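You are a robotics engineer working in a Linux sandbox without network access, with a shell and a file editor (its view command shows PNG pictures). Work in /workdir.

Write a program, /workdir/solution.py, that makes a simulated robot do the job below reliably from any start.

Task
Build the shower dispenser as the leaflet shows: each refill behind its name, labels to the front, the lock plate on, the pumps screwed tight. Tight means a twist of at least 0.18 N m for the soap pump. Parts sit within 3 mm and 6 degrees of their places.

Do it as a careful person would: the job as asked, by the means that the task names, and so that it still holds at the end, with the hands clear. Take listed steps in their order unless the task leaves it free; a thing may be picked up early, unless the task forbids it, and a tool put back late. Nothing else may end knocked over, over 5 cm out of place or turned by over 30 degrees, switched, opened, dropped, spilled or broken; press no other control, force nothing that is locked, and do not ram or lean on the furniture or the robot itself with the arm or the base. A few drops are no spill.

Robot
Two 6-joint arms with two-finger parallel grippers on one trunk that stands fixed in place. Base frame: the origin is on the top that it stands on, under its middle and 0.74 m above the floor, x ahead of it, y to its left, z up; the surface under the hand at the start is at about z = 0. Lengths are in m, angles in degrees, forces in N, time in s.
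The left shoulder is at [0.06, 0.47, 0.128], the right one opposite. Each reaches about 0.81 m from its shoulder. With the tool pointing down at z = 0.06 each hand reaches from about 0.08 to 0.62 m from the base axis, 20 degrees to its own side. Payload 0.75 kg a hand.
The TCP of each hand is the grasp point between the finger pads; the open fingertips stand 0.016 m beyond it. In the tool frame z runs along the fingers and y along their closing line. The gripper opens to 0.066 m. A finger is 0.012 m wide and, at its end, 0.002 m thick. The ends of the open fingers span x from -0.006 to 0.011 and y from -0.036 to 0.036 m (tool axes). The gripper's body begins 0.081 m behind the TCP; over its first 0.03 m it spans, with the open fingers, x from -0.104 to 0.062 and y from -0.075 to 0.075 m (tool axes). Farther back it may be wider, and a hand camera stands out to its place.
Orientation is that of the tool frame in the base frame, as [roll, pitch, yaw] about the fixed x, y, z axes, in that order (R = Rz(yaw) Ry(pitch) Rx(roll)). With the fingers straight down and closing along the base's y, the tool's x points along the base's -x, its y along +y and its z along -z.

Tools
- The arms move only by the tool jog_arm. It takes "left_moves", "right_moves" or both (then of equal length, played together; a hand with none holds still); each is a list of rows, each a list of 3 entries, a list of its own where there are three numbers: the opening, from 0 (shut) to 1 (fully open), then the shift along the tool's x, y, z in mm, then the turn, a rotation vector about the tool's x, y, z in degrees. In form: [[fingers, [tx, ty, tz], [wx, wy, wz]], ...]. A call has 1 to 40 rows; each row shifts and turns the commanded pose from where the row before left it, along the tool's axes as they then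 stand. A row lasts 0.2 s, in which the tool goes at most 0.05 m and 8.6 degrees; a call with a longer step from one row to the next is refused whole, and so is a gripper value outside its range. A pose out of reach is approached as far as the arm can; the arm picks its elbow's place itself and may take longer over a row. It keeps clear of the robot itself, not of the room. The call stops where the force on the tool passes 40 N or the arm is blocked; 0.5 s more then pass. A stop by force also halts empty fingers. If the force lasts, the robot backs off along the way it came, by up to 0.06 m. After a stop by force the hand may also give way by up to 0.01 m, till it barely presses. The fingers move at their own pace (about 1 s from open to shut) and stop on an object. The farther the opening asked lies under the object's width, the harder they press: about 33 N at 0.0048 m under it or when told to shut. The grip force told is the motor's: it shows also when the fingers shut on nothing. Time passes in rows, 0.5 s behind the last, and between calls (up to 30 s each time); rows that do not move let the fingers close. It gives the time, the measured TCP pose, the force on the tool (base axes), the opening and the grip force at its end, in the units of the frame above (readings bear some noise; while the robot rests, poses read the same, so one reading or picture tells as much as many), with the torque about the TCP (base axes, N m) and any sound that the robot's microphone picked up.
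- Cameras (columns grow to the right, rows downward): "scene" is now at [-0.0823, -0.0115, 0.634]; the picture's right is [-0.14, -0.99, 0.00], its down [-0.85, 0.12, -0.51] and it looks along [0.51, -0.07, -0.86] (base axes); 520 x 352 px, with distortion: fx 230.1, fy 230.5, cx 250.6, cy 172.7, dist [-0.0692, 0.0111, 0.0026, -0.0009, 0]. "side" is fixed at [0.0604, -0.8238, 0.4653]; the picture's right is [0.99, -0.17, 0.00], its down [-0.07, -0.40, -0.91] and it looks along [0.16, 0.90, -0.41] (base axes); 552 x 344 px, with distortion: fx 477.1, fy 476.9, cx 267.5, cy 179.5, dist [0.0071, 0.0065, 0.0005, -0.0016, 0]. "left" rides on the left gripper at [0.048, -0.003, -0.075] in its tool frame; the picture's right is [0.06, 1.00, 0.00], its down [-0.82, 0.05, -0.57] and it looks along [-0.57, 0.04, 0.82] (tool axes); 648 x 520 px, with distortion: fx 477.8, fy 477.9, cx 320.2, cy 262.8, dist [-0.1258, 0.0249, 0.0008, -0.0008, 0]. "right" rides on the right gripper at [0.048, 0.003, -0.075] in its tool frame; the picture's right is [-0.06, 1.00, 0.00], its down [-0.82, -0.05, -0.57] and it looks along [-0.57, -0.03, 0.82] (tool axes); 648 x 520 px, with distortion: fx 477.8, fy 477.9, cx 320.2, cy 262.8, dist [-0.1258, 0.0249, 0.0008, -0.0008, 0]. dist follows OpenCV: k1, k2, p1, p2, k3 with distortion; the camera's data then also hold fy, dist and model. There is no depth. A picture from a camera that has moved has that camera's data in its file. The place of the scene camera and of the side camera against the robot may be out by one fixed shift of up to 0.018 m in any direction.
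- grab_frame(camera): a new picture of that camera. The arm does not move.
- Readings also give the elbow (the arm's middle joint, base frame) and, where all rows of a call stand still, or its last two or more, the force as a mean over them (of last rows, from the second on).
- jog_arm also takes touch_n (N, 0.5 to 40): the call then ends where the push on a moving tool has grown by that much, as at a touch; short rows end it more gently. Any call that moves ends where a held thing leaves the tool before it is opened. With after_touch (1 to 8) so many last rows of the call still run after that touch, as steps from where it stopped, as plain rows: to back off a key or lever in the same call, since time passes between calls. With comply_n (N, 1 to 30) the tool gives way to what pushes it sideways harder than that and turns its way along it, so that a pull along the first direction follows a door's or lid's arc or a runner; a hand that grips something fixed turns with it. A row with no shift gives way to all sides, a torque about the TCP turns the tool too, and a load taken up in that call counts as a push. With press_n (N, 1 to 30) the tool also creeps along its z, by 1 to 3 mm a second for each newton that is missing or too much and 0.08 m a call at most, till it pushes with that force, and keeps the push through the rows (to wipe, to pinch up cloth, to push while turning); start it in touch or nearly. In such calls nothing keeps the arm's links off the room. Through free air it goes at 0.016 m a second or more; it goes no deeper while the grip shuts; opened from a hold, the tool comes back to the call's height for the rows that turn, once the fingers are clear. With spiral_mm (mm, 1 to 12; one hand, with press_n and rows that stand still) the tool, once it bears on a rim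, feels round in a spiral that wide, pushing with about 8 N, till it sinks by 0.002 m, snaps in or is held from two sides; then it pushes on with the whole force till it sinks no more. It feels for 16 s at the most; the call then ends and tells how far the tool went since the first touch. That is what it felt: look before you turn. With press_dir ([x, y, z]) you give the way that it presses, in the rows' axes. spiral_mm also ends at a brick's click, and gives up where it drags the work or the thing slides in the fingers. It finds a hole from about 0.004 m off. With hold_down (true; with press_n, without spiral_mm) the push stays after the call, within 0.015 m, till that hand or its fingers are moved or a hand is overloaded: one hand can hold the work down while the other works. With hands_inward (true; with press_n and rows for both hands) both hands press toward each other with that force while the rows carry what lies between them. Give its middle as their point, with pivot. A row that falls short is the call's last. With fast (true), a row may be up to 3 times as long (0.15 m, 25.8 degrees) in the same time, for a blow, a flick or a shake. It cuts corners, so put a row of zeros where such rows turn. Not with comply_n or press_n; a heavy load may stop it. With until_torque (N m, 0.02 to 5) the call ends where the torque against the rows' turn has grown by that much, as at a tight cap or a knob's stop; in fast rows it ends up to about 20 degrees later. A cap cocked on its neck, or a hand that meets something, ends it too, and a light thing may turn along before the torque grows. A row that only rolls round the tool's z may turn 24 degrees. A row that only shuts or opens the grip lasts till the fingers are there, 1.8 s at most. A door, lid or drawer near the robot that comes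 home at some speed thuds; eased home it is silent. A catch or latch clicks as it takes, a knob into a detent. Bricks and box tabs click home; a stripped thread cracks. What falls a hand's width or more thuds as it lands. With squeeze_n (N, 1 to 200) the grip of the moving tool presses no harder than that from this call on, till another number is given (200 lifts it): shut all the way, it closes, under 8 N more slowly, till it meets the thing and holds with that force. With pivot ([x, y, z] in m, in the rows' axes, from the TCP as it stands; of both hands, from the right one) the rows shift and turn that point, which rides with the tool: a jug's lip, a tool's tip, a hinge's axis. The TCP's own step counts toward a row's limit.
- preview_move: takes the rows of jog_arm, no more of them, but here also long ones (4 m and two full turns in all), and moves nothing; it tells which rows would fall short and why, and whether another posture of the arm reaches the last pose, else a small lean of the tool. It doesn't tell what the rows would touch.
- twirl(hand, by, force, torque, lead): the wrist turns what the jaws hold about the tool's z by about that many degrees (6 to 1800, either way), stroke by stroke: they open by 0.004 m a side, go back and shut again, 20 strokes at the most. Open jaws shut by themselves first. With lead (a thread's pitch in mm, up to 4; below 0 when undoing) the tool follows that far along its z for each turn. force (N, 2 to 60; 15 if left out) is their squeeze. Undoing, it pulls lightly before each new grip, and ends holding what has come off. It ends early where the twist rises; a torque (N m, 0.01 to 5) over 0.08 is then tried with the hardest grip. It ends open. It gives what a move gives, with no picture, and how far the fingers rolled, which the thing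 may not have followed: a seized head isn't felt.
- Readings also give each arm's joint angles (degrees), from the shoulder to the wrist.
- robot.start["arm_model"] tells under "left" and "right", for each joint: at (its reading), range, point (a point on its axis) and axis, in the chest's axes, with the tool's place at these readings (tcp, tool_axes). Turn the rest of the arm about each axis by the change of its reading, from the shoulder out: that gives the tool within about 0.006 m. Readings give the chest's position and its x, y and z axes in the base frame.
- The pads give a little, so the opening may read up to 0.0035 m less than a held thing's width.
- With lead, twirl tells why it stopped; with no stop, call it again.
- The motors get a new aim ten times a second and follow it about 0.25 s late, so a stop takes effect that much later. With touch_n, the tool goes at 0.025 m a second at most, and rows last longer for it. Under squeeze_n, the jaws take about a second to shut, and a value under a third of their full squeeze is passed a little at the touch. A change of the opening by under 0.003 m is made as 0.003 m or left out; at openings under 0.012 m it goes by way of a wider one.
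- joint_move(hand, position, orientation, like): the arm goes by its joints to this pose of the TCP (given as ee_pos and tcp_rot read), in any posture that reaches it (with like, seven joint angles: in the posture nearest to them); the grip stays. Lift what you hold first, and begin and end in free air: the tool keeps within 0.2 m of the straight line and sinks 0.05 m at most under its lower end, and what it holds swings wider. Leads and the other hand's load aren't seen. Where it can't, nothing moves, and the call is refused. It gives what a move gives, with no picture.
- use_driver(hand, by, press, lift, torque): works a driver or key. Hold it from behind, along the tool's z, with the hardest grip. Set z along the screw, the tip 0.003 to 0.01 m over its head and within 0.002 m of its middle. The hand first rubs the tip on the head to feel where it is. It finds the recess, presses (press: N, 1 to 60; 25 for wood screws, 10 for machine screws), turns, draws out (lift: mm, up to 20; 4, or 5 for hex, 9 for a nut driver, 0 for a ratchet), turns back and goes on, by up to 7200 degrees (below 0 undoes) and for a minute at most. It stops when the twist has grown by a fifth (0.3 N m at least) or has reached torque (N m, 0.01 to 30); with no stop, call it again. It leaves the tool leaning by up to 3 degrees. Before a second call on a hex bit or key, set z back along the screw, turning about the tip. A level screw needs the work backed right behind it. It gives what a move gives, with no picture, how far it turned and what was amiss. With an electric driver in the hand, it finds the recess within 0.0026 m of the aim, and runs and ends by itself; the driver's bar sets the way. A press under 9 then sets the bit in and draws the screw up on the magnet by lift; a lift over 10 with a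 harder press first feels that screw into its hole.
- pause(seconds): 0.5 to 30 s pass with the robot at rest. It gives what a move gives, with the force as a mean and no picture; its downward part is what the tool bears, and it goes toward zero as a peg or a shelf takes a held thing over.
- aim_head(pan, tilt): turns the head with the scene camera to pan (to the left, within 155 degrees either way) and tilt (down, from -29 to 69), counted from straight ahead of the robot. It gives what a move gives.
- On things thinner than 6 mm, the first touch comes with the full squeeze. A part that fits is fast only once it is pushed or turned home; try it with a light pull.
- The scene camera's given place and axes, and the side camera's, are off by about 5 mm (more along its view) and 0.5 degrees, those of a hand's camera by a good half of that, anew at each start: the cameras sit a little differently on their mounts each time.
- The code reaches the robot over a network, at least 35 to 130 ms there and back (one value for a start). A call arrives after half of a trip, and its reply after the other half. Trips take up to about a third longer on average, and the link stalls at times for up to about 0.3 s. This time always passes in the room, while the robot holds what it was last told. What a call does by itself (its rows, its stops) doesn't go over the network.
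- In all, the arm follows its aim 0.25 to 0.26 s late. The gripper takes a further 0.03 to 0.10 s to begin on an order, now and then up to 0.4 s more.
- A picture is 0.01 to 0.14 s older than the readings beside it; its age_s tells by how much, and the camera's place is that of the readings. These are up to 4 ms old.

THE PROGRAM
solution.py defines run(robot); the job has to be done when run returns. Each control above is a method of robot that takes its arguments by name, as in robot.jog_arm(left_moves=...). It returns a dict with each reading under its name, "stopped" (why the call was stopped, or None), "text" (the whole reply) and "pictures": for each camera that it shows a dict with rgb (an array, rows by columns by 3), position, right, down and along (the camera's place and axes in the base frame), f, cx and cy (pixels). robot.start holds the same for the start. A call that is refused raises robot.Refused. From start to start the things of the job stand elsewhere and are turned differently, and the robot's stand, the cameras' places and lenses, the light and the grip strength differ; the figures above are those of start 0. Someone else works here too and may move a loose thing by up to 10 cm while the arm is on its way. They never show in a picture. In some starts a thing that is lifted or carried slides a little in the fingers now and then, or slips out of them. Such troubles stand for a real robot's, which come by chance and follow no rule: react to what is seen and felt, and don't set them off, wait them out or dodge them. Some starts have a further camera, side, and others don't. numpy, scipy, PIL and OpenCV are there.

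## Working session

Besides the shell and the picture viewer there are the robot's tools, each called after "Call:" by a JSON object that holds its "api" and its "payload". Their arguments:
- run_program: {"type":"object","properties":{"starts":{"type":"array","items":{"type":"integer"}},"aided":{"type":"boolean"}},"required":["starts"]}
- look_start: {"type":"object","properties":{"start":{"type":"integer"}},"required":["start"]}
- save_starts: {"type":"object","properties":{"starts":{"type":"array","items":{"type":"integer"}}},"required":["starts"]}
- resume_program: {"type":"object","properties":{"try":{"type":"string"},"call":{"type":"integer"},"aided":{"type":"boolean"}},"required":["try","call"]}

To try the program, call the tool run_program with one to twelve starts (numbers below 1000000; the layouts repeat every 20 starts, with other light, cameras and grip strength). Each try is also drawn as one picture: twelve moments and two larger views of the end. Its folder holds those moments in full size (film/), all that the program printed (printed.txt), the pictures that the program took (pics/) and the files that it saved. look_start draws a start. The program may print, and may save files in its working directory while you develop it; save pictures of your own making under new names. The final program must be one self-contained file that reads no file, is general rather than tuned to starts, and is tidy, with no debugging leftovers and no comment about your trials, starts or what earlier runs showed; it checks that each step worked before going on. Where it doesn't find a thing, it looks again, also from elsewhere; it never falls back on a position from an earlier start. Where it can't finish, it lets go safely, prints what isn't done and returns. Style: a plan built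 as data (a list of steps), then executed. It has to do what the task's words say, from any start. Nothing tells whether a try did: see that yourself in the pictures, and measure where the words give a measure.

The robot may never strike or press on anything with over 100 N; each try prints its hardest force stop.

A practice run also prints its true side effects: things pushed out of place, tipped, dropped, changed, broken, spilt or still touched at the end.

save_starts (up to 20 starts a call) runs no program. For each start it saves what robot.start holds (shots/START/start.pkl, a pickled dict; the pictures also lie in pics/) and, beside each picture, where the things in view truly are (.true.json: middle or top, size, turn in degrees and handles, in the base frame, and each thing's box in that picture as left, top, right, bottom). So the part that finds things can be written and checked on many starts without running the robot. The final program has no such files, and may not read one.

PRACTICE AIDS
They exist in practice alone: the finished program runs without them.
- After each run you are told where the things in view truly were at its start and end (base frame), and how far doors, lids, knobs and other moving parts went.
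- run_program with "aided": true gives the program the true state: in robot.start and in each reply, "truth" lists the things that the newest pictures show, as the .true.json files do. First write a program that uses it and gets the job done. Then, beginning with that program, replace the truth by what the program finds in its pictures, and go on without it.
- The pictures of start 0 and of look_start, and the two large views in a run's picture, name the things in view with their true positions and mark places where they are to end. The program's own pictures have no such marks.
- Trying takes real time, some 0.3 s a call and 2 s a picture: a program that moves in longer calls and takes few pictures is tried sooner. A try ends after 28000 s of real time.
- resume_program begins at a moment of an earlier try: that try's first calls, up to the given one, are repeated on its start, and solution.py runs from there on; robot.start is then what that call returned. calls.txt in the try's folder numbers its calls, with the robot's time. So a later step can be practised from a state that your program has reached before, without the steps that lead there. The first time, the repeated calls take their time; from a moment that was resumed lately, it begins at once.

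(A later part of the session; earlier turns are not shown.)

Call:
{"api": "run_program", "payload": {"starts": [172,173,174,175,176,177,178,179,180,183,185,190], "aided": true}}

```text
start 172: the program ran to its end; ended at 921 s after 539 calls; force stops 0; side effects: none; picture: runs/031_start172/film.png
truly, at the start (base frame, m): dispenser holder middle [0.365, -0.058, 0.07], turned -94.0 degrees; shampoo refill middle [0.357, 0.206, 0.06], turned 34.0 degrees; conditioner refill middle [0.3, 0.33, 0.06], turned -115.0 degrees; body wash refill middle [0.267, 0.224, 0.06], turned 98.0 degrees; lock plate middle [0.188, -0.039, 0.019], turned -66.0 degrees; soap pump middle [0.273, -0.298, 0.07], turned -8.0 degrees; soap pump middle [0.337, -0.307, 0.07], turned -8.0 degrees; soap pump middle [0.403, -0.317, 0.07], turned -8.0 degrees; pump stand middle [0.339, -0.299, 0.037], turned -98.0 degrees; plate rest middle [0.188, -0.039, 0.008], turned -66.0 degrees; leaflet middle [0.646, -0.023, 0.133], turned -87.0 degrees
truly, at the end (base frame, m): dispenser holder middle [0.365, -0.059, 0.07], turned -94.0 degrees; shampoo refill middle [0.37, 0.021, 0.074], turned -94.0 degrees; conditioner refill middle [0.365, -0.059, 0.074], turned -96.0 degrees; body wash refill middle [0.36, -0.138, 0.074], turned -96.0 degrees; lock plate middle [0.365, -0.059, 0.117], turned -94.0 degrees; soap pump middle [0.353, -0.138, 0.104], turned -93.0 degrees; soap pump middle [0.359, -0.058, 0.104], turned -93.0 degrees; soap pump middle [0.363, 0.021, 0.104], turned -93.0 degrees; pump stand middle [0.338, -0.3, 0.037], turned -98.0 degrees
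The dispenser is built. END calls 540 cpu 137

start 173: the program ran to its end; ended at 1078 s after 676 calls; force stops 0; side effects: none; picture: runs/031_start173/film.png
truly, at the start (base frame, m): dispenser holder middle [0.404, -0.056, 0.07], turned 82.0 degrees; shampoo refill middle [0.462, 0.152, 0.06], turned -147.0 degrees; conditioner refill middle [0.374, 0.221, 0.06], turned -8.0 degrees; body wash refill middle [0.239, 0.174, 0.06], turned -70.0 degrees; lock plate middle [0.221, -0.031, 0.019], turned -90.0 degrees; soap pump middle [0.201, -0.28, 0.07], turned -37.0 degrees; soap pump middle [0.252, -0.319, 0.07], turned -37.0 degrees; soap pump middle [0.305, -0.358, 0.07], turned -37.0 degrees; pump stand middle [0.258, -0.313, 0.037], turned -127.0 degrees; plate rest middle [0.221, -0.031, 0.008], turned -90.0 degrees; leaflet middle [0.612, 0.061, 0.133], turned -89.0 degrees
truly, at the end (base frame, m): dispenser holder middle [0.404, -0.056, 0.07], turned 82.0 degrees; shampoo refill middle [0.392, -0.135, 0.074], turned 80.0 degrees; conditioner refill middle [0.404, -0.056, 0.074], turned 80.0 degrees; body wash refill middle [0.415, 0.023, 0.074], turned 81.0 degrees; lock plate middle [0.404, -0.057, 0.117], turned 82.0 degrees; soap pump middle [0.421, 0.021, 0.104], turned 67.0 degrees; soap pump middle [0.399, -0.136, 0.104], turned 82.0 degrees; soap pump middle [0.41, -0.057, 0.104], turned 82.0 degrees; pump stand middle [0.255, -0.315, 0.037], turned -127.0 degrees
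The dispenser is built. END calls 677 cpu 163

start 174: the program ran to its end; ended at 1005 s after 598 calls; force stops 0; side effects: none; picture: runs/031_start174/film.png
truly, at the start (base frame, m): dispenser holder middle [0.378, -0.083, 0.07], turned -82.0 degrees; shampoo refill middle [0.388, 0.13, 0.06], turned -101.0 degrees; conditioner refill middle [0.256, 0.245, 0.06], turned -98.0 degrees; body wash refill middle [0.297, 0.143, 0.06], turned -67.0 degrees; lock plate middle [0.195, -0.073, 0.019], turned -72.0 degrees; soap pump middle [0.296, -0.356, 0.07], turned 22.0 degrees; soap pump middle [0.355, -0.332, 0.07], turned 22.0 degrees; soap pump middle [0.417, -0.307, 0.07], turned 22.0 degrees; pump stand middle [0.353, -0.324, 0.037], turned -68.0 degrees; plate rest middle [0.195, -0.073, 0.008], turned -72.0 degrees; leaflet middle [0.618, -0.073, 0.133], turned -101.0 degrees
truly, at the end (base frame, m): dispenser holder middle [0.378, -0.084, 0.07], turned -82.0 degrees; shampoo refill middle [0.368, -0.004, 0.074], turned -84.0 degrees; conditioner refill middle [0.378, -0.084, 0.074], turned -84.0 degrees; body wash refill middle [0.389, -0.163, 0.074], turned -84.0 degrees; lock plate middle [0.379, -0.084, 0.117], turned -82.0 degrees; soap pump middle [0.372, -0.082, 0.104], turned -104.0 degrees; soap pump middle [0.382, -0.164, 0.104], turned -82.0 degrees; soap pump middle [0.361, -0.005, 0.104], turned -81.0 degrees; pump stand middle [0.352, -0.324, 0.037], turned -68.0 degrees; plate rest middle [0.195, -0.073, 0.008], turned -72.0 degrees
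The dispenser is built. END calls 599 cpu 150

start 175: the program ran to its end; ended at 924 s after 548 calls; force stops 0; side effects: none; picture: runs/031_start175/film.png
truly, at the start (base frame, m): dispenser holder middle [0.289, 0.044, 0.07], turned 87.0 degrees; shampoo refill middle [0.333, 0.27, 0.06], turned -84.0 degrees; conditioner refill middle [0.325, 0.349, 0.06], turned -22.0 degrees; body wash refill middle [0.133, 0.232, 0.06], turned -66.0 degrees; lock plate middle [0.159, -0.037, 0.019], turned -105.0 degrees; soap pump middle [0.165, -0.291, 0.07], turned 17.0 degrees; soap pump middle [0.227, -0.272, 0.07], turned 17.0 degrees; soap pump middle [0.354, -0.354, 0.013], turned 144.0 degrees; pump stand middle [0.225, -0.263, 0.037], turned -73.0 degrees; plate rest middle [0.159, -0.037, 0.008], turned -105.0 degrees; leaflet middle [0.551, 0.099, 0.133], turned -96.0 degrees
truly, at the end (base frame, m): dispenser holder middle [0.322, -0.043, 0.07], turned 87.0 degrees; shampoo refill middle [0.318, -0.123, 0.074], turned 85.0 degrees; conditioner refill middle [0.322, -0.043, 0.074], turned 85.0 degrees; body wash refill middle [0.326, 0.037, 0.074], turned 86.0 degrees; lock plate middle [0.322, -0.044, 0.117], turned -93.0 degrees; soap pump middle [0.328, -0.046, 0.104], turned 68.0 degrees; soap pump middle [0.332, 0.034, 0.104], turned 70.0 degrees; soap pump middle [0.325, -0.123, 0.104], turned 88.0 degrees; pump stand middle [0.225, -0.264, 0.037], turned -73.0 degrees; leaflet middle [0.551, 0.099, 0.133], turned -96.0 degrees
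The dispenser is built. END calls 549 cpu 157

start 176: the program ran to its end; ended at 907 s after 539 calls; force stops 0; side effects: none; picture: runs/031_start176/film.png
truly, at the start (base frame, m): dispenser holder middle [0.308, -0.041, 0.07], turned 94.0 degrees; shampoo refill middle [0.354, 0.152, 0.06], turned 0.0 degrees; conditioner refill middle [0.243, 0.344, 0.06], turned 26.0 degrees; body wash refill middle [0.266, 0.195, 0.06], turned -72.0 degrees; lock plate middle [0.17, -0.054, 0.019], turned -103.0 degrees; soap pump middle [0.135, -0.32, 0.07], turned 15.0 degrees; soap pump middle [0.197, -0.304, 0.07], turned 15.0 degrees; soap pump middle [0.261, -0.287, 0.07], turned 15.0 degrees; pump stand middle [0.196, -0.296, 0.037], turned -75.0 degrees; plate rest middle [0.17, -0.054, 0.008], turned -103.0 degrees; leaflet middle [0.578, -0.009, 0.133], turned -87.0 degrees
truly, at the end (base frame, m): dispenser holder middle [0.308, -0.041, 0.07], turned 94.0 degrees; shampoo refill middle [0.313, -0.121, 0.074], turned 92.0 degrees; conditioner refill middle [0.308, -0.041, 0.074], turned 92.0 degrees; body wash refill middle [0.303, 0.039, 0.074], turned 92.0 degrees; lock plate middle [0.308, -0.041, 0.117], turned -86.0 degrees; soap pump middle [0.319, -0.12, 0.104], turned 93.0 degrees; soap pump middle [0.314, -0.043, 0.104], turned 75.0 degrees; soap pump middle [0.309, 0.039, 0.104], turned 91.0 degrees; pump stand middle [0.195, -0.298, 0.037], turned -76.0 degrees
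The dispenser is built. END calls 540 cpu 134

start 177: the program ran to its end; ended at 816 s after 490 calls; force stops 0; side effects: none; picture: runs/031_start177/film.png
truly, at the start (base frame, m): dispenser holder middle [0.299, -0.07, 0.07], turned 92.0 degrees; shampoo refill middle [0.412, 0.08, 0.06], turned -82.0 degrees; conditioner refill middle [0.438, 0.279, 0.06], turned 4.0 degrees; body wash refill middle [0.227, 0.145, 0.06], turned 127.0 degrees; lock plate middle [0.168, -0.086, 0.019], turned -100.0 degrees; soap pump middle [0.187, -0.344, 0.07], turned -18.0 degrees; soap pump middle [0.248, -0.364, 0.07], turned -18.0 degrees; soap pump middle [0.311, -0.384, 0.07], turned -18.0 degrees; pump stand middle [0.251, -0.356, 0.037], turned -108.0 degrees; leaflet middle [0.544, -0.192, 0.133], turned -82.0 degrees; plate rest middle [0.168, -0.086, 0.008], turned -100.0 degrees
truly, at the end (base frame, m): dispenser holder middle [0.299, -0.07, 0.07], turned 92.0 degrees; shampoo refill middle [0.302, -0.149, 0.074], turned 91.0 degrees; conditioner refill middle [0.299, -0.07, 0.074], turned 90.0 degrees; body wash refill middle [0.296, 0.01, 0.074], turned 90.0 degrees; lock plate middle [0.299, -0.07, 0.117], turned -88.0 degrees; soap pump middle [0.303, 0.01, 0.104], turned 91.0 degrees; soap pump middle [0.309, -0.149, 0.104], turned 94.0 degrees; soap pump middle [0.306, -0.07, 0.104], turned 92.0 degrees; pump stand middle [0.25, -0.357, 0.037], turned -108.0 degrees; leaflet middle [0.544, -0.192, 0.133], turned -82.0 degrees; plate rest middle [0.168, -0.086, 0.008], turned -100.0 degrees
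The dispenser is built. END calls 491 cpu 129

start 178: the program ran to its end; ended at 986 s after 586 calls; force stops 0; side effects: none; picture: runs/031_start178/film.png
truly, at the start (base frame, m): dispenser holder middle [0.328, -0.028, 0.07], turned -68.0 degrees; shampoo refill middle [0.387, 0.24, 0.06], turned 124.0 degrees; conditioner refill middle [0.213, 0.327, 0.06], turned -110.0 degrees; body wash refill middle [0.185, 0.188, 0.06], turned -15.0 degrees; lock plate middle [0.156, -0.048, 0.019], turned -73.0 degrees; soap pump middle [0.23, -0.312, 0.07], turned 18.0 degrees; soap pump middle [0.291, -0.293, 0.07], turned 18.0 degrees; soap pump middle [0.354, -0.273, 0.07], turned 18.0 degrees; pump stand middle [0.29, -0.285, 0.037], turned -72.0 degrees; leaflet middle [0.569, 0.042, 0.133], turned -93.0 degrees; plate rest middle [0.156, -0.048, 0.008], turned -73.0 degrees
truly, at the end (base frame, m): dispenser holder middle [0.328, -0.028, 0.07], turned -68.0 degrees; shampoo refill middle [0.298, 0.046, 0.074], turned -69.0 degrees; conditioner refill middle [0.328, -0.028, 0.074], turned -69.0 degrees; body wash refill middle [0.358, -0.102, 0.074], turned -69.0 degrees; lock plate middle [0.328, -0.027, 0.117], turned -68.0 degrees; soap pump middle [0.321, -0.028, 0.104], turned -85.0 degrees; soap pump middle [0.352, -0.104, 0.104], turned -68.0 degrees; soap pump middle [0.291, 0.046, 0.104], turned -88.0 degrees; pump stand middle [0.288, -0.286, 0.037], turned -72.0 degrees
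The dispenser is built. END calls 587 cpu 141

start 179: the program ran to its end; ended at 1005 s after 592 calls; force stops 0; side effects: none; picture: runs/031_start179/film.png
truly, at the start (base frame, m): dispenser holder middle [0.376, -0.005, 0.07], turned 89.0 degrees; shampoo refill middle [0.368, 0.204, 0.06], turned 169.0 degrees; conditioner refill middle [0.32, 0.368, 0.06], turned -126.0 degrees; body wash refill middle [0.187, 0.263, 0.06], turned -72.0 degrees; lock plate middle [0.264, 0.005, 0.019], turned -83.0 degrees; soap pump middle [0.269, -0.262, 0.07], turned 10.0 degrees; soap pump middle [0.333, -0.25, 0.07], turned 10.0 degrees; soap pump middle [0.398, -0.239, 0.07], turned 10.0 degrees; pump stand middle [0.332, -0.242, 0.037], turned -80.0 degrees; plate rest middle [0.264, 0.005, 0.008], turned -83.0 degrees; leaflet middle [0.608, 0.002, 0.133], turned -91.0 degrees
truly, at the end (base frame, m): dispenser holder middle [0.376, -0.005, 0.07], turned 89.0 degrees; shampoo refill middle [0.375, -0.085, 0.074], turned 89.0 degrees; conditioner refill middle [0.376, -0.005, 0.074], turned 88.0 degrees; body wash refill middle [0.377, 0.075, 0.074], turned 88.0 degrees; lock plate middle [0.376, -0.005, 0.117], turned 89.0 degrees; soap pump middle [0.383, 0.073, 0.104], turned 72.0 degrees; soap pump middle [0.383, -0.004, 0.104], turned 90.0 degrees; soap pump middle [0.381, -0.085, 0.104], turned 90.0 degrees; pump stand middle [0.331, -0.245, 0.037], turned -80.0 degrees
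The dispenser is built. END calls 593 cpu 132

start 180: the program ran to its end; ended at 1206 s after 659 calls; force stops 4, the hardest at 48 N; side effects: none; picture: runs/031_start180/film.png
truly, at the start (base frame, m): dispenser holder middle [0.342, -0.083, 0.07], turned 81.0 degrees; shampoo refill middle [0.343, 0.152, 0.06], turned 67.0 degrees; conditioner refill middle [0.23, 0.263, 0.06], turned 62.0 degrees; body wash refill middle [0.16, 0.169, 0.06], turned -78.0 degrees; lock plate middle [0.171, -0.106, 0.019], turned -107.0 degrees; soap pump middle [0.144, -0.336, 0.07], turned -9.0 degrees; soap pump middle [0.207, -0.346, 0.07], turned -9.0 degrees; soap pump middle [0.273, -0.356, 0.07], turned -9.0 degrees; pump stand middle [0.209, -0.338, 0.037], turned -99.0 degrees; leaflet middle [0.539, -0.061, 0.133], turned -87.0 degrees; plate rest middle [0.171, -0.106, 0.008], turned -107.0 degrees
truly, at the end (base frame, m): dispenser holder middle [0.342, -0.083, 0.07], turned 81.0 degrees; shampoo refill middle [0.33, -0.162, 0.074], turned 79.0 degrees; conditioner refill middle [0.342, -0.083, 0.074], turned 79.0 degrees; body wash refill middle [0.355, -0.004, 0.074], turned 80.0 degrees; lock plate middle [0.342, -0.083, 0.117], turned -99.0 degrees; soap pump middle [0.336, -0.163, 0.104], turned 80.0 degrees; soap pump middle [0.349, -0.084, 0.104], turned 81.0 degrees; soap pump middle [0.362, -0.005, 0.104], turned 83.0 degrees; pump stand middle [0.208, -0.34, 0.037], turned -100.0 degrees; plate rest middle [0.171, -0.106, 0.008], turned -107.0 degrees; leaflet middle [0.539, -0.061, 0.133], turned -87.0 degrees
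The dispenser is built. END calls 660 cpu 209

start 183: the program ran to its end; ended at 997 s after 597 calls; force stops 0; side effects: none; picture: runs/031_start183/film.png
truly, at the start (base frame, m): dispenser holder middle [0.385, -0.108, 0.07], turned -85.0 degrees; shampoo refill middle [0.338, 0.151, 0.06], turned 82.0 degrees; conditioner refill middle [0.24, 0.338, 0.06], turned 25.0 degrees; body wash refill middle [0.249, 0.128, 0.06], turned -58.0 degrees; lock plate middle [0.198, -0.072, 0.019], turned -62.0 degrees; soap pump middle [0.191, -0.347, 0.07], turned 7.0 degrees; soap pump middle [0.255, -0.34, 0.07], turned 7.0 degrees; soap pump middle [0.32, -0.332, 0.07], turned 7.0 degrees; pump stand middle [0.255, -0.331, 0.037], turned -83.0 degrees; plate rest middle [0.198, -0.072, 0.008], turned -62.0 degrees; leaflet middle [0.573, -0.097, 0.133], turned -84.0 degrees
truly, at the end (base frame, m): dispenser holder middle [0.385, -0.108, 0.07], turned -85.0 degrees; shampoo refill middle [0.379, -0.028, 0.074], turned -87.0 degrees; conditioner refill middle [0.385, -0.108, 0.074], turned -86.0 degrees; body wash refill middle [0.392, -0.188, 0.074], turned -87.0 degrees; lock plate middle [0.386, -0.108, 0.117], turned 95.0 degrees; soap pump middle [0.385, -0.188, 0.104], turned -85.0 degrees; soap pump middle [0.379, -0.106, 0.104], turned -104.0 degrees; soap pump middle [0.372, -0.029, 0.104], turned -85.0 degrees; pump stand middle [0.253, -0.333, 0.037], turned -83.0 degrees; leaflet middle [0.573, -0.097, 0.133], turned -84.0 degrees; plate rest middle [0.197, -0.072, 0.008], turned -62.0 degrees
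The dispenser is built. END calls 598 cpu 184

start 185: the program ran to its end; ended at 913 s after 517 calls; force stops 0; side effects: none; picture: runs/031_start185/film.png
truly, at the start (base frame, m): dispenser holder middle [0.24, 0.003, 0.07], turned 72.0 degrees; shampoo refill middle [0.216, 0.25, 0.06], turned 0.0 degrees; conditioner refill middle [0.215, 0.331, 0.06], turned -75.0 degrees; body wash refill middle [0.014, 0.17, 0.06], turned -100.0 degrees; lock plate middle [0.101, 0.018, 0.019], turned -93.0 degrees; soap pump middle [0.08, -0.233, 0.07], turned 6.0 degrees; soap pump middle [0.143, -0.226, 0.07], turned 6.0 degrees; soap pump middle [0.209, -0.219, 0.07], turned 6.0 degrees; leaflet middle [0.467, 0.048, 0.133], turned -93.0 degrees; pump stand middle [0.143, -0.218, 0.037], turned -84.0 degrees; plate rest middle [0.101, 0.018, 0.008], turned -93.0 degrees
truly, at the end (base frame, m): dispenser holder middle [0.242, 0.069, 0.07], turned 71.0 degrees; shampoo refill middle [0.217, -0.006, 0.074], turned 70.0 degrees; conditioner refill middle [0.243, 0.069, 0.074], turned 71.0 degrees; body wash refill middle [0.268, 0.145, 0.074], turned 69.0 degrees; lock plate middle [0.242, 0.069, 0.117], turned -109.0 degrees; soap pump middle [0.275, 0.143, 0.104], turned 72.0 degrees; soap pump middle [0.249, 0.067, 0.104], turned 73.0 degrees; soap pump middle [0.222, -0.01, 0.104], turned 55.0 degrees; pump stand middle [0.143, -0.219, 0.037], turned -84.0 degrees; leaflet middle [0.467, 0.048, 0.133], turned -93.0 degrees
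The dispenser is built. END calls 518 cpu 139

start 190: the program ran to its end; ended at 926 s after 558 calls; force stops 0; side effects: none; picture: runs/031_start190/film.png
truly, at the start (base frame, m): dispenser holder middle [0.327, -0.021, 0.07], turned -109.0 degrees; shampoo refill middle [0.368, 0.225, 0.06], turned -108.0 degrees; conditioner refill middle [0.233, 0.294, 0.06], turned 41.0 degrees; body wash refill middle [0.287, 0.192, 0.06], turned -88.0 degrees; lock plate middle [0.158, -0.001, 0.019], turned -84.0 degrees; soap pump middle [0.267, -0.307, 0.07], turned 27.0 degrees; soap pump middle [0.324, -0.278, 0.07], turned 27.0 degrees; soap pump middle [0.383, -0.247, 0.07], turned 27.0 degrees; pump stand middle [0.321, -0.27, 0.037], turned -63.0 degrees; plate rest middle [0.158, -0.001, 0.008], turned -84.0 degrees; leaflet middle [0.591, -0.025, 0.133], turned -83.0 degrees
truly, at the end (base frame, m): dispenser holder middle [0.327, -0.021, 0.07], turned -109.0 degrees; shampoo refill middle [0.354, 0.054, 0.074], turned -111.0 degrees; conditioner refill middle [0.327, -0.021, 0.074], turned -111.0 degrees; body wash refill middle [0.301, -0.097, 0.074], turned -111.0 degrees; lock plate middle [0.327, -0.022, 0.117], turned 71.0 degrees; soap pump middle [0.347, 0.056, 0.104], turned -108.0 degrees; soap pump middle [0.322, -0.017, 0.104], turned -124.0 degrees; soap pump middle [0.294, -0.094, 0.104], turned -110.0 degrees; pump stand middle [0.32, -0.272, 0.037], turned -63.0 degrees
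The dispenser is built. END calls 559 cpu 139
```

```bash
cd /workdir; export OMP_NUM_THREADS=1 OPENBLAS_NUM_THREADS=1; python dev/sm.py 031 2>&1 | cut -c1-260 | head -120
```

```text
== 031_start172

#37 body-l40 >hold !#54 SLID body wash [0.14 0.33 4.27] 1! v0.7 -1 
#69 cond-l20 !#83 SLID conditioner [-0.18  0.01  5.01] 1! >hold v0.5 -0 
#107 sham-l10 !#120 SLID shampoo [-2.78 -0.03 27.51] 1! !put the shampoo behind its name: the shampoo slipped out of the fingers! D:shampoo 0.78 D:shampoo+ 0.83 
#132 sham-l10 !#144 SLID shampoo [-0.46 -0.02 22.47] 0! >hold v0.7 1 
#174 lock-r0 >hold v1.3 P -1 !#211 SLID lock plate [ 0.98 -0.09 -3.77] 1! 
#214 pump-r30 >sham v1.6 3 l257 l580 l700 l727(0.10..0.48,max0.48)T 
#326 pump-r10 >cond v1.8 2 r321 r643 r700 r728(0.10..0.50,max0.50)T 
#437 pump-r0 >body v0.6 0 r330 r659 r700 r728(0.09..0.46,max0.46)T !#534   REVIEW sham -0.1 sd 0.6 True! !#536   REVIEW body 0.1 sd 0.7 True! !#538   REVIEW cond -0.3 sd 0.7 True! !The shampoo pump is screwed on by 727 degrees, with 0.35 N m.! !The conditioner
low: 
== 031_start173

#47 sham-l0 >None 1 
#76 sham-l50 >hold v1.6 P 20 P 22 P -2 
#165 cond-l30 >hold v0.7 2 
#203 body-l10 >hold v0.9 P -1 
#261 lock-r10 >hold v1.2 P -1 
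#307 pump-r30 >body v1.1 2 l136 l301 l465 l525 l674 l700 l745(0.08..0.46,max0.46) l745(0.50..0.50,max0.61)T 
#477 pump-r20 >cond v1.1 1 r323 r644 r700 r729(0.04..0.56,max0.56)T 
#578 pump-r0 >sham v0.8 1 r322 r644 r700 r728(0.09..0.50,max0.50)T !#671   REVIEW sham -0.0 sd 0.6 True! !#673   REVIEW body -0.5 sd 0.6 True! !#675   REVIEW cond -0.1 sd 0.5 True! !The body wash pump is screwed on by 745 degrees, with 0.45 N m.! !The conditio
low: 
== 031_start174

#37 body-l0 >None !#54 SLID body wash [ 0.01 -0.07  3.07] 0! 0 
#67 body-r20 >hold v1.2 P -0 
#115 cond-l30 >hold !#134 SLID conditioner [-0.01 -0.49  6.42] 0! v2.0 P !#148 SLID conditioner [-0.   -0.05  2.79] 0! 0 
#163 sham-l10 >hold v0.7 1 
#209 lock-r0 >hold v1.3 P -2 
#247 pump-r20 >sham !#266 SLID pump [-0.05  0.12  7.91] 4! v1.0 1 r170 l334 l491 l648 l699 r726(0.10..0.42,max0.42)T 
#372 pump-r10 >cond v1.7 2 r322 r644 r699 r746(0.09..0.28,max0.28) r748(0.40..0.40,max0.50) r749(0.33..0.38,max0.44)T 
#497 pump-r0 >body !#512 SLID pump [0.07 0.18 0.05] 5! v0.6 1 r315 r637 r700 r728(0.09..0.43,max0.43)T !#593   REVIEW sham -0.2 sd 0.5 True! !#595   REVIEW body -0.2 sd 0.5 True! !#597   REVIEW cond -0.3 sd 0.6 True! !The shampoo pump is screwed on by 726 degr
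low: 
== 031_start175
!look over the holder: the holder is not where it was! D:holder 0.90 
#49 sham-l30 >hold !#65 SLID shampoo [0.04 0.32 3.32] 0! v0.6 -1 
#83 cond-l10 >hold !#98 SLID conditioner [-0.05  0.04 10.6 ] 1! v0.5 21 P !#124 SLID conditioner [0.02 0.05 4.88] 0! -1 
#134 body-l10 >hold !#149 SLID body wash [-0.02  0.06  2.81] 0! v2.1 P !#160 SLID body wash [0.   0.12 3.46] 0! -1 
#179 lock-r0 >hold v1.1 P -2 
#211 pump-r20 >body v0.9 1 l255 l577 l700 l744(0.10..0.60,max0.60) l746(0.44..0.58,max0.67)T 
#329 pump-r10 >cond v1.1 1 r324 r652 r700 r744(0.08..0.60,max0.60) r747(0.59..0.59,max0.75)T 
#443 pump-r50 >sham !#459 SLID pump [-3.38  0.78  3.77] 2! v0.7 1 r330 r660 r700 r728(0.07..0.46,max0.46)T !#543   REVIEW sham 0.4 sd 0.5 True! !#545   REVIEW body -1.0 sd 0.7 True! !#547   REVIEW cond -0.1 sd 0.7 True! !The body wash pump is screwed on by 746
low: #21holde0.24
== 031_start176

#34 sham-l30 >hold v1.1 P 1 
#76 cond-l10 >hold v1.0 P 0 
#109 body-l10 >hold v0.6 0 
#143 lock-l10 >hold v0.8 P -1 
#183 pump-r20 >body v1.5 1 l269 l599 l700 l707(0.10..0.13,max0.17) l724(0.08..0.20,max0.20) l731(0.30..0.76,max0.76)T 
#324 pump-r10 >cond v1.3 1 !#361 SLID pump [ 0.26 -1.84 -0.24] 6! r322 r643 r700 r742(0.08..0.49,max0.49) r746(0.59..0.61,max0.71)T 
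#437 pump-r20 >sham v1.4 2 r329 r658 r700 r728(0.09..0.42,max0.42)T !#534   REVIEW sham 0.2 sd 0.5 True! !#536   REVIEW body -0.7 sd 0.5 True! !#538   REVIEW cond -0.4 sd 0.6 True! !The body wash pump is screwed on by 731 degrees, with 0.67 N m.! !The conditio
low: 
== 031_start177

#47 sham-r30 !#63 SLID shampoo [-0.15 -1.45  5.32] 1! >hold v0.5 0 
#86 cond-l20 >hold v0.5 0 
#125 body-l0 >hold v0.4 0 
#166 lock-r0 >hold v2.0 P -2 
#200 pump-r20 >body v1.4 1 r322 r643 r700 r728(0.07..0.54,max0.54)T 
#302 pump-r0 >cond v0.6 1 r330 r659 r700 r728(0.08..0.50,max0.50)T 
#394 pump-r0 !#405 SLID pump [ 0.5   0.6  11.99] 2! >sham v0.6 1 r329 r659 r700 r726(0.07..0.42,max0.42)T !#485   REVIEW sham -0.2 sd 0.5 True! !#487   REVIEW body -1.0 sd 0.5 True! !#489   REVIEW cond -0.7 sd 0.5 True! !The body wash pump is screwed on by 728
low: 
== 031_start178

#35 body-l30 >hold v0.9 P 2 
#81 cond-l10 >hold v0.9 P 1 
#127 sham-l10 >hold v0.5 1 
#164 lock-l10 >hold v0.8 P -1 
#197 pump-r20 >sham v0.9 1 l294 l608 l699 l692(0.07..0.44,max0.44) l710(0.09..0.15,max0.15) l728(0.08..0.51,max0.51)T 
#330 pump-r10 >cond v0.7 1 r323 r645 r700 r742(0.11..0.44,max0.44) r745(0.48..0.55,max0.66)T 
#448 pump-r0 >body v0.6 1 r322 r644 r700 r728(0.11..0.47,max0.47)T !#548   REVIEW sham 19.1 sd 0.6 False! l748(0.47..0.47,max0.65) l747(0.35..0.51,max0.59)T !#579   REVIEW sham 0.0 sd 0.5 True! !#581   REVIEW body -1.1 sd 0.7 True! !#583   REVIEW cond -2.1 sd 
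low: 
== 031_start179

#49 sham-l30 >hold v0.5 2 
#91 cond-l10 >hold v0.4 0 
#132 body-l10 >hold v0.6 -1 
#181 lock-l10 >hold v1.3 P -0 
#216 pump-r40 >body v1.2 1 l254 l584 l700 l742(0.08..0.45,max0.45) l746(0.40..0.67,max0.68)T 
#350 pump-r20 >cond v0.9 0 l150 l306 l462 r604 r699 r728(0.08..0.48,max0.48)T 
#486 pump-r10 >sham v0.7 1 r323 r652 r700 r727(0.08..0.45,max0.45)T !#587   REVIEW sham 0.2 sd 0.5 True! !#589   REVIEW body -0.5 sd 0.7 True! !#591   REVIEW cond -0.3 sd 0.6 True! !The body wash pump is screwed on by 746 degrees, with 0.57 N m.! !The conditio
low: 
== 031_start180

#49 sham-r40 >hold !#70 SLID shampoo [ 0.17 -0.02  4.79] 0! v1.5 P 1 
#97 cond-l30 >hold !# 115 jog_arm STOP stopped in row 7 (left hand): the held thing left the tool; the commanded pose is now the m! !# 115 heard: thud! !put the conditioner behind its name: the conditioner slipped out of the fingers! D:conditioner 0.69 D:condi
#123 cond-l60 !# 136 jog_arm STOP stopped in row 2 (left hand): the force on the tool passed its limit at 46 N (the readings ! !put the conditioner behind its name: stopped in row 2 (left hand): the force on the tool passed its limit at 4! 
#140 cond-l60 !# 150 jog_arm STOP stopped in row 2 (left hand): the force on the tool passed its limit at 48 N (the readings ! !put the conditioner behind its name: stopped in row 2 (left hand): the force on the tool passed its limit at 4! 
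#154 cond-l60 !# 163 jog_arm STOP stopped in row 2 (left hand): the force on the tool passed its limit at 46 N (the readings ! !put the conditioner behind its name: stopped in row 2 (left hand): the force on the tool passed its limit at 4! 
#167 cond-l60 !# 178 jog_arm STOP stopped in row 2 (left hand): the force on the tool passed its limit at 44 N (the readings ! !put the conditioner behind its name: stopped in row 2 (left hand): the force on the tool passed its limit at 4! 
#182 cond-l60 !#198 SLID conditioner [ 0.06  0.47 -0.2 ] 14! >None !#204 SLID conditioner [-0.01 -0.28 -0.45] 6! D:body wash 0.81 !put the conditioner behind its name: the body wash has been moved! D:body wash 0.82 D:body wash+ 0.83 >None -0 
#234 cond-l30 >hold v1.0 P 0 
#279 body-l10 >hold v0.9 P 1 
#329 lock-r0 >hold v1.2 P -1 !#361 SLID lock plate [ 0.17 -0.05 -1.02] 5! 
#364 pump-r20 >body v1.5 1 r323 r644 r700 r728(0.09..0.48,max0.48)T 
#469 pump-r10 >cond v1.1 1 r331 r657 r700 r728(0.10..0.52,max0.52)T 
#560 pump-r20 >sham v1.4 2 r315 r636 r701 r729(0.10..0.52,max0.52)T !#654   REVIEW sham -0.1 sd 0.7 True! !#656   REVIEW body -0.7 sd 0.5 True! !#658   REVIEW cond -0.4 sd 0.6 True! !The body wash pump is screwed on by 728 degrees, with 0.38 N m.! !The conditi
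low: 
== 031_start183

#33 body-r30 >hold v0.8 0 
#76 cond-l0 >None 0 
#105 cond-l40 >hold !#125 SLID conditioner [0.83 0.06 5.87] 2! v2.6 P 14 !#152 SLID conditioner [ 1.44 -0.09 13.32] 2! 
#155 sham-l20 >hold !#174 SLID shampoo [0.01 0.09 4.83] 0! v1.7 P 1 
#205 lock-r0 !# 217 jog_arm STOP stopped in row 4 (right hand): the held thing left the tool; the commanded pose is now the ! !put the lock plate on: the lock plate slipped out of the fingers! D:lock plate 0.75 D:lock plate+ 0.69 
#225 lock-r0 >hold v1.1 P -1 
#264 pump-r20 >sham v1.1 2 r320 r643 r700 r729(0.08..0.52,max0.52)T 
#362 pump-r0 >cond v0.5 1 r329 r658 r698 r745(0.08..0.36,max0.36) r748(0.56..0.59,max0.67) r748(0.48..0.48,max0.64)T 
#490 pump-r10 >body v0.8 1 r330 r660 r699 r728(0.09..0.46,max0.46)T !#592   REVIEW sham -0.7 sd 0.6 True! !#594   REVIEW body 0.8 sd 0.7 True! !#596   REVIEW cond -0.4 sd 0.6 True! !The shampoo pump is screwed on by 729 degrees, with 0.41 N m.! !The conditione
low: 
== 031_start185
!look over the holder: the holder is not where it was! D:holder 0.90 
#54 sham-l10 >hold v0.5 -0 
#85 cond-l10 >hold !#100 SLID conditioner [-0.36 -0.12  5.56] 1! v0.5 0 
#117 body-l0 >hold v0.8 P !#140 SLID body wash [0.11 0.02 4.98] 1! -0 
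#157 lock-l30 >hold !#175 SLID lock plate [-0.22 -0.06  4.51] 3! v2.1 P 1 
#195 pump-r40 >body !#214 SLID pump [-0.23 -0.01  3.01] 6! v1.2 1 l240 l570 l701 l728(0.10..0.43,max0.43)T 
#296 pump-r20 >cond !#315 SLID pump [ 2.03 -1.67 -0.36] 3! v1.5 2 l238 l565 l700 l725(0.10..0.48,max0.48)T 
#395 pump-r0 >sham v0.6 1 r299 r621 r701 r742(0.07..0.44,max0.44) r744(0.48..0.49,max0.63)T !#512   REVIEW sham 0.0 sd 0.6 True! !#514   REVIEW body -0.0 sd 0.7 True! !#516   REVIEW cond 0.3 sd 0.6 True! !The body wash pump is screwed on by 728 degrees, with 0
```

```bash
cd /workdir; grep -v "   see " runs/031_start180/spy.txt | cut -c1-220 | head -150
```

```text
#0 t=0 cpu=0 STEP see the right fingers
#8   detect leaflet 0.97 (None, array([578.84, -57.97, 113.29]), '', 29)
#8   detect holder 0.87 (None, array([349.63, -80.3 ,  66.21]), '', 0)
#8   detect pump stand 0.79 (None, array([ 218.98, -341.33,   29.61]), '', 2)
#8   detect shampoo 0.82 (None, array([350.67, 156.15,  56.42]), '', 0)
#8   detect body wash 0.79 (None, array([164.81, 173.91,  58.28]), '', 1)
#8   detect conditioner 0.86 (None, array([237.8 , 268.24,  55.41]), '', 1)
#8   detect lock plate 0.78 (None, array([ 173.2 , -104.31,   19.63]), '', 1)
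#8   detect pump 0.87 ('pump stand', array([ 277.09, -355.57,   69.67]), '', 1)
#8   detect pump 0.86 ('pump stand', array([ 212.02, -345.34,   70.19]), '', 1)
#8   detect pump 0.84 ('pump stand', array([ 147.98, -335.2 ,   71.36]), '', 0)
#9 t=12 cpu=33 STEP see the left fingers
#10 t=12 cpu=33 STEP look over the pumps
#14 t=50 cpu=37 STEP look over the holder
#20 t=58 cpu=38 STEP look over the holder
#27 t=73 cpu=40 STEP read the names
#34 t=89 cpu=41 STEP find the shampoo label
#36 t=92 cpu=41 STEP find the body wash label
#47 t=117 cpu=43 STEP find the conditioner label
 signs {0: {0: 'conditioner', -80: 'shampoo', 80: 'body wash'}, 3.141592653589793: {-80: 'conditioner', 0: 'conditioner', 80: 'conditioner'}} ink {'shampoo': {0: [1.0]}, 'body wash': {0: [0.0], 1: [0.0, 0.0], 2: [0.0]}, 
#49 t=120 cpu=44 STEP put the shampoo behind its name
#49  pick shampoo right tilt 40
#66   picked 0.0476 in hand [ 1.12  0.4   1.67  0.22 -0.15 -0.11]
#66  set_down shampoo on holder [ 331.68 -164.03   13.95]
#70 SLID shampoo [ 0.17 -0.02  4.79] 0
#71   vague 1.56
#71   peek
#82   lower from [-0.93 -0.75 38.28 -0.1   0.24  0.24]
#93   lowered [ 2.11  0.26  0.92 -0.17 -1.05  0.23] [-1.5, 1.1, 11.3]
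#97   set [-0.57 -0.55 -0.11 -0.07  0.26 -0.09]
#97 t=192 cpu=53 STEP put the conditioner behind its name
#97  pick conditioner left tilt 30
#114   picked 0.0476 in hand [0.3  0.64 0.02 0.42 0.18 0.03]
#114  set_down conditioner on holder [343.6  -84.69  13.93]
  # 115 jog_arm STOP stopped in row 7 (left hand): the held thing left the tool; the commanded pose is now the measured one
  # 115 heard: thud
put the conditioner behind its name: the conditioner slipped out of the fingers
#118   detect conditioner 0.69 (None, array([177.36, 197.74,  28.35]), '', 89)
#121   detect conditioner+ 0.74 (None, array([164.43, 187.74,  24.44]), 'askew', 91)
#123  pick conditioner left tilt 60
  # 136 jog_arm STOP stopped in row 2 (left hand): the force on the tool passed its limit at 46 N (the readings are from after the stop); the commanded pose is now the measured one
put the conditioner behind its name: stopped in row 2 (left hand): the force on the tool passed its limit at 46 N (the readings are from after the stop); the commanded pose is now the measured one
#140  pick conditioner left tilt 60
  # 150 jog_arm STOP stopped in row 2 (left hand): the force on the tool passed its limit at 48 N (the readings are from after the stop); the commanded pose is now the measured one
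put the conditioner behind its name: stopped in row 2 (left hand): the force on the tool passed its limit at 48 N (the readings are from after the stop); the commanded pose is now the measured one
#154  pick conditioner left tilt 60
  # 163 jog_arm STOP stopped in row 2 (left hand): the force on the tool passed its limit at 46 N (the readings are from after the stop); the commanded pose is now the measured one
put the conditioner behind its name: stopped in row 2 (left hand): the force on the tool passed its limit at 46 N (the readings are from after the stop); the commanded pose is now the measured one
#167  pick conditioner left tilt 60
  # 178 jog_arm STOP stopped in row 2 (left hand): the force on the tool passed its limit at 44 N (the readings are from after the stop); the commanded pose is now the measured one
put the conditioner behind its name: stopped in row 2 (left hand): the force on the tool passed its limit at 44 N (the readings are from after the stop); the commanded pose is now the measured one
#182  pick conditioner left tilt 60
#198 SLID conditioner [ 0.06  0.47 -0.2 ] 14
#200   picked 0.0207 in hand [ -0.53 -28.53   5.05 -15.12   0.1   -1.13]
#200  set_down conditioner on None [240. 280.   0.]
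#204 SLID conditioner [-0.01 -0.28 -0.45] 6
#205   detect body wash 0.81 (None, array([170.98,  72.  ,  58.64]), '', 1)
put the conditioner behind its name: the body wash has been moved
#210   detect body wash 0.82 (None, array([170.84,  71.91,  58.84]), '', 1)
#213   detect body wash+ 0.83 (None, array([170.82,  71.58,  60.27]), '', 1)
#213  set_down conditioner on None [360. 360.   0.]
#221   lower from [ 0.14 -0.16 13.26 -0.02  0.37 -0.05]
#225   lowered [ 1.19 -2.23 -0.05 -0.68 -0.05  0.41] [-2.9, 0.7, 9.1]
#229   set [ 0.5  -0.22 -0.15  0.17  0.14  0.23]
#234  pick conditioner left tilt 30
#245   picked 0.0476 in hand [ 0.36 -0.67  0.19 -0.71 -0.18  0.1 ]
#245  set_down conditioner on holder [343.63 -83.85  13.99]
#250   vague 1.05
#250   peek
#257   lower from [-0.31 -0.72 38.81  0.02  0.17 -0.19]
#268   lowered [ 0.45  0.04  0.39 -0.03 -0.23  0.24] [4.2, -3.4, 8.4]
#272   set [ 0.21  0.35  0.06  0.18  0.04 -0.02]
#272 t=567 cpu=142 STEP put the body wash behind its name
#279  pick body wash left tilt 10
#293   picked 0.0476 in hand [-0.01 -0.26  2.14 -0.47  0.06 -0.08]
#293  set_down body wash on holder [355.8   -3.94  14.  ]
#298   vague 0.91
#298   peek
#310   lower from [-0.84  0.67 39.3   0.35 -0.15  0.07]
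#320   lowered [-0.34  1.91  0.56  0.9   0.33 -0.08] [1.5, -5.4, 10.9]
#324   set [-0.47  0.64  0.65 -0.01 -0.05  0.01]
#324 t=639 cpu=151 STEP see the shampoo label in front
#324 t=639 cpu=151 STEP see the conditioner label in front
#324 t=639 cpu=151 STEP see the body wash label in front
#329 t=653 cpu=152 STEP put the lock plate on
#329  pick lock plate right tilt 0
#341   picked 0.0398 in hand [ 1.87  0.07 -0.24 -0.11 -0.66  0.03]
#341  set_down lock plate on holder [343.22 -83.04 113.61]
#346   vague 1.20
#346   peek
#352   lower from [-0.08 -1.32 25.33 -0.01 -0.08  0.09]
#360   lowered [ 0.49  0.47 -1.28 -0.08 -0.46  0.11] [1.1, 2.0, 12.9]
#361 SLID lock plate [ 0.17 -0.05 -1.02] 5
#364   set [ 0.42  0.19  1.3  -0.19  0.32 -0.22]
#364 t=697 cpu=157 STEP set a pump on the body wash
#364  pick pump right tilt 20
#378   picked 0.0293 in hand [ 0.27  0.6   0.88  0.51  0.01 -0.3 ]
#378  set_down pump on body wash [356.18  -4.87  52.27]
#383   vague 1.52
#386   lower from [-0.33 -0.84 95.87 -0.44 -0.1  -0.07]
#400   lowered [ 1.35  0.18  1.14 -0.29 -0.78  0.24] [-0.9, 1.3, 5.0]
#404   set [ 0.26  0.11  1.09 -0.27 -0.17  1.03]
#404 t=755 cpu=166 STEP screw the body wash pump tight
#416   stroke ['right'] now 323 guess 322 z 37.6 tight False []
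#433   stroke ['right'] now 644 guess 646 z 35.1 tight False []
#447   stroke ['right'] now 700 guess 700 z 33.7 tight False []
#469   stroke ['right'] now 728 guess 728 z 33.1 tight True [0.12, 0.1, 0.09, 0.11, 0.1, 0.15, 0.14, 0.1, 0.09, 0.09, 0.27, 0.48]
#469 t=877 cpu=174 STEP set a pump on the conditioner
#469  pick pump right tilt 10
#480   picked 0.0293 in hand [ 0.61  0.59  1.48  0.37 -0.51  0.05]
#480  set_down pump on conditioner [342.71 -82.14  52.32]
#485   vague 1.19
#487   lower from [ 0.6  -1.35 95.14 -0.07 -0.02 -0.27]
#499   lowered [ 1.98 -0.39  1.22 -0.58 -1.04  0.18] [1.6, 4.9, 11.9]
#503   set [ 1.07  0.81  1.39  0.56 -0.06 -0.22]
#503 t=928 cpu=182 STEP screw the conditioner pump tight
#514   stroke ['right'] now 331 guess 330 z 37.8 tight False []
#526   stroke ['right'] now 657 guess 661 z 34.4 tight False []
#540   stroke ['right'] now 700 guess 700 z 33.3 tight False []
#560   stroke ['right'] now 728 guess 728 z 32.9 tight True [0.1, 0.13, 0.11, 0.13, 0.1, 0.13, 0.12, 0.16, 0.16, 0.2, 0.29, 0.52]
#560 t=1035 cpu=190 STEP set a pump on the shampoo
#560  pick pump right tilt 20
#572   picked 0.0293 in hand [ 0.08  0.08 -0.06  0.02 -0.21  0.29]
#572  set_down pump on shampoo [ 330.94 -162.06   52.21]
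#577   vague 1.41
#580   lower from [ 1.06 -2.03 95.53 -0.14 -0.99 -0.09]
#592   lowered [ 0.67  1.01  1.62 -0.16 -0.48 -0.02] [-3.1, -0.1, 14.5]
#596   set [ 0.37  0.29  1.88 -0.12 -0.34 -0.04]
#596 t=1086 cpu=198 STEP screw the shampoo pump tight
#607   stroke ['right'] now 315 guess 315 z 36.7 tight False []
#621   stroke ['right'] now 636 guess 637 z 34.8 tight False []
#631   stroke ['right'] now 701 guess 700 z 33.8 tight False []
#651   stroke ['right'] now 729 guess 728 z 33.8 tight True [0.1, 0.13, 0.14, 0.14, 0.11, 0.11, 0.15, 0.15, 0.23, 0.21, 0.34, 0.52]
#651 t=1189 cpu=206 STEP see that the pumps have stayed tight
#654   REVIEW sham -0.1 sd 0.7 True
#656   REVIEW body -0.7 sd 0.5 True
#658   REVIEW cond -0.4 sd 0.6 True
#658 t=1201 cpu=209 STEP clear the hands
The body wash pump is screwed on by 728 degrees, with 0.38 N m.
The conditioner pump is screwed on by 728 degrees, with 0.40 N m.
The shampoo pump is screwed on by 729 degrees, with 0.40 N m.
The dispenser is built.
END calls 660 cpu 209
```

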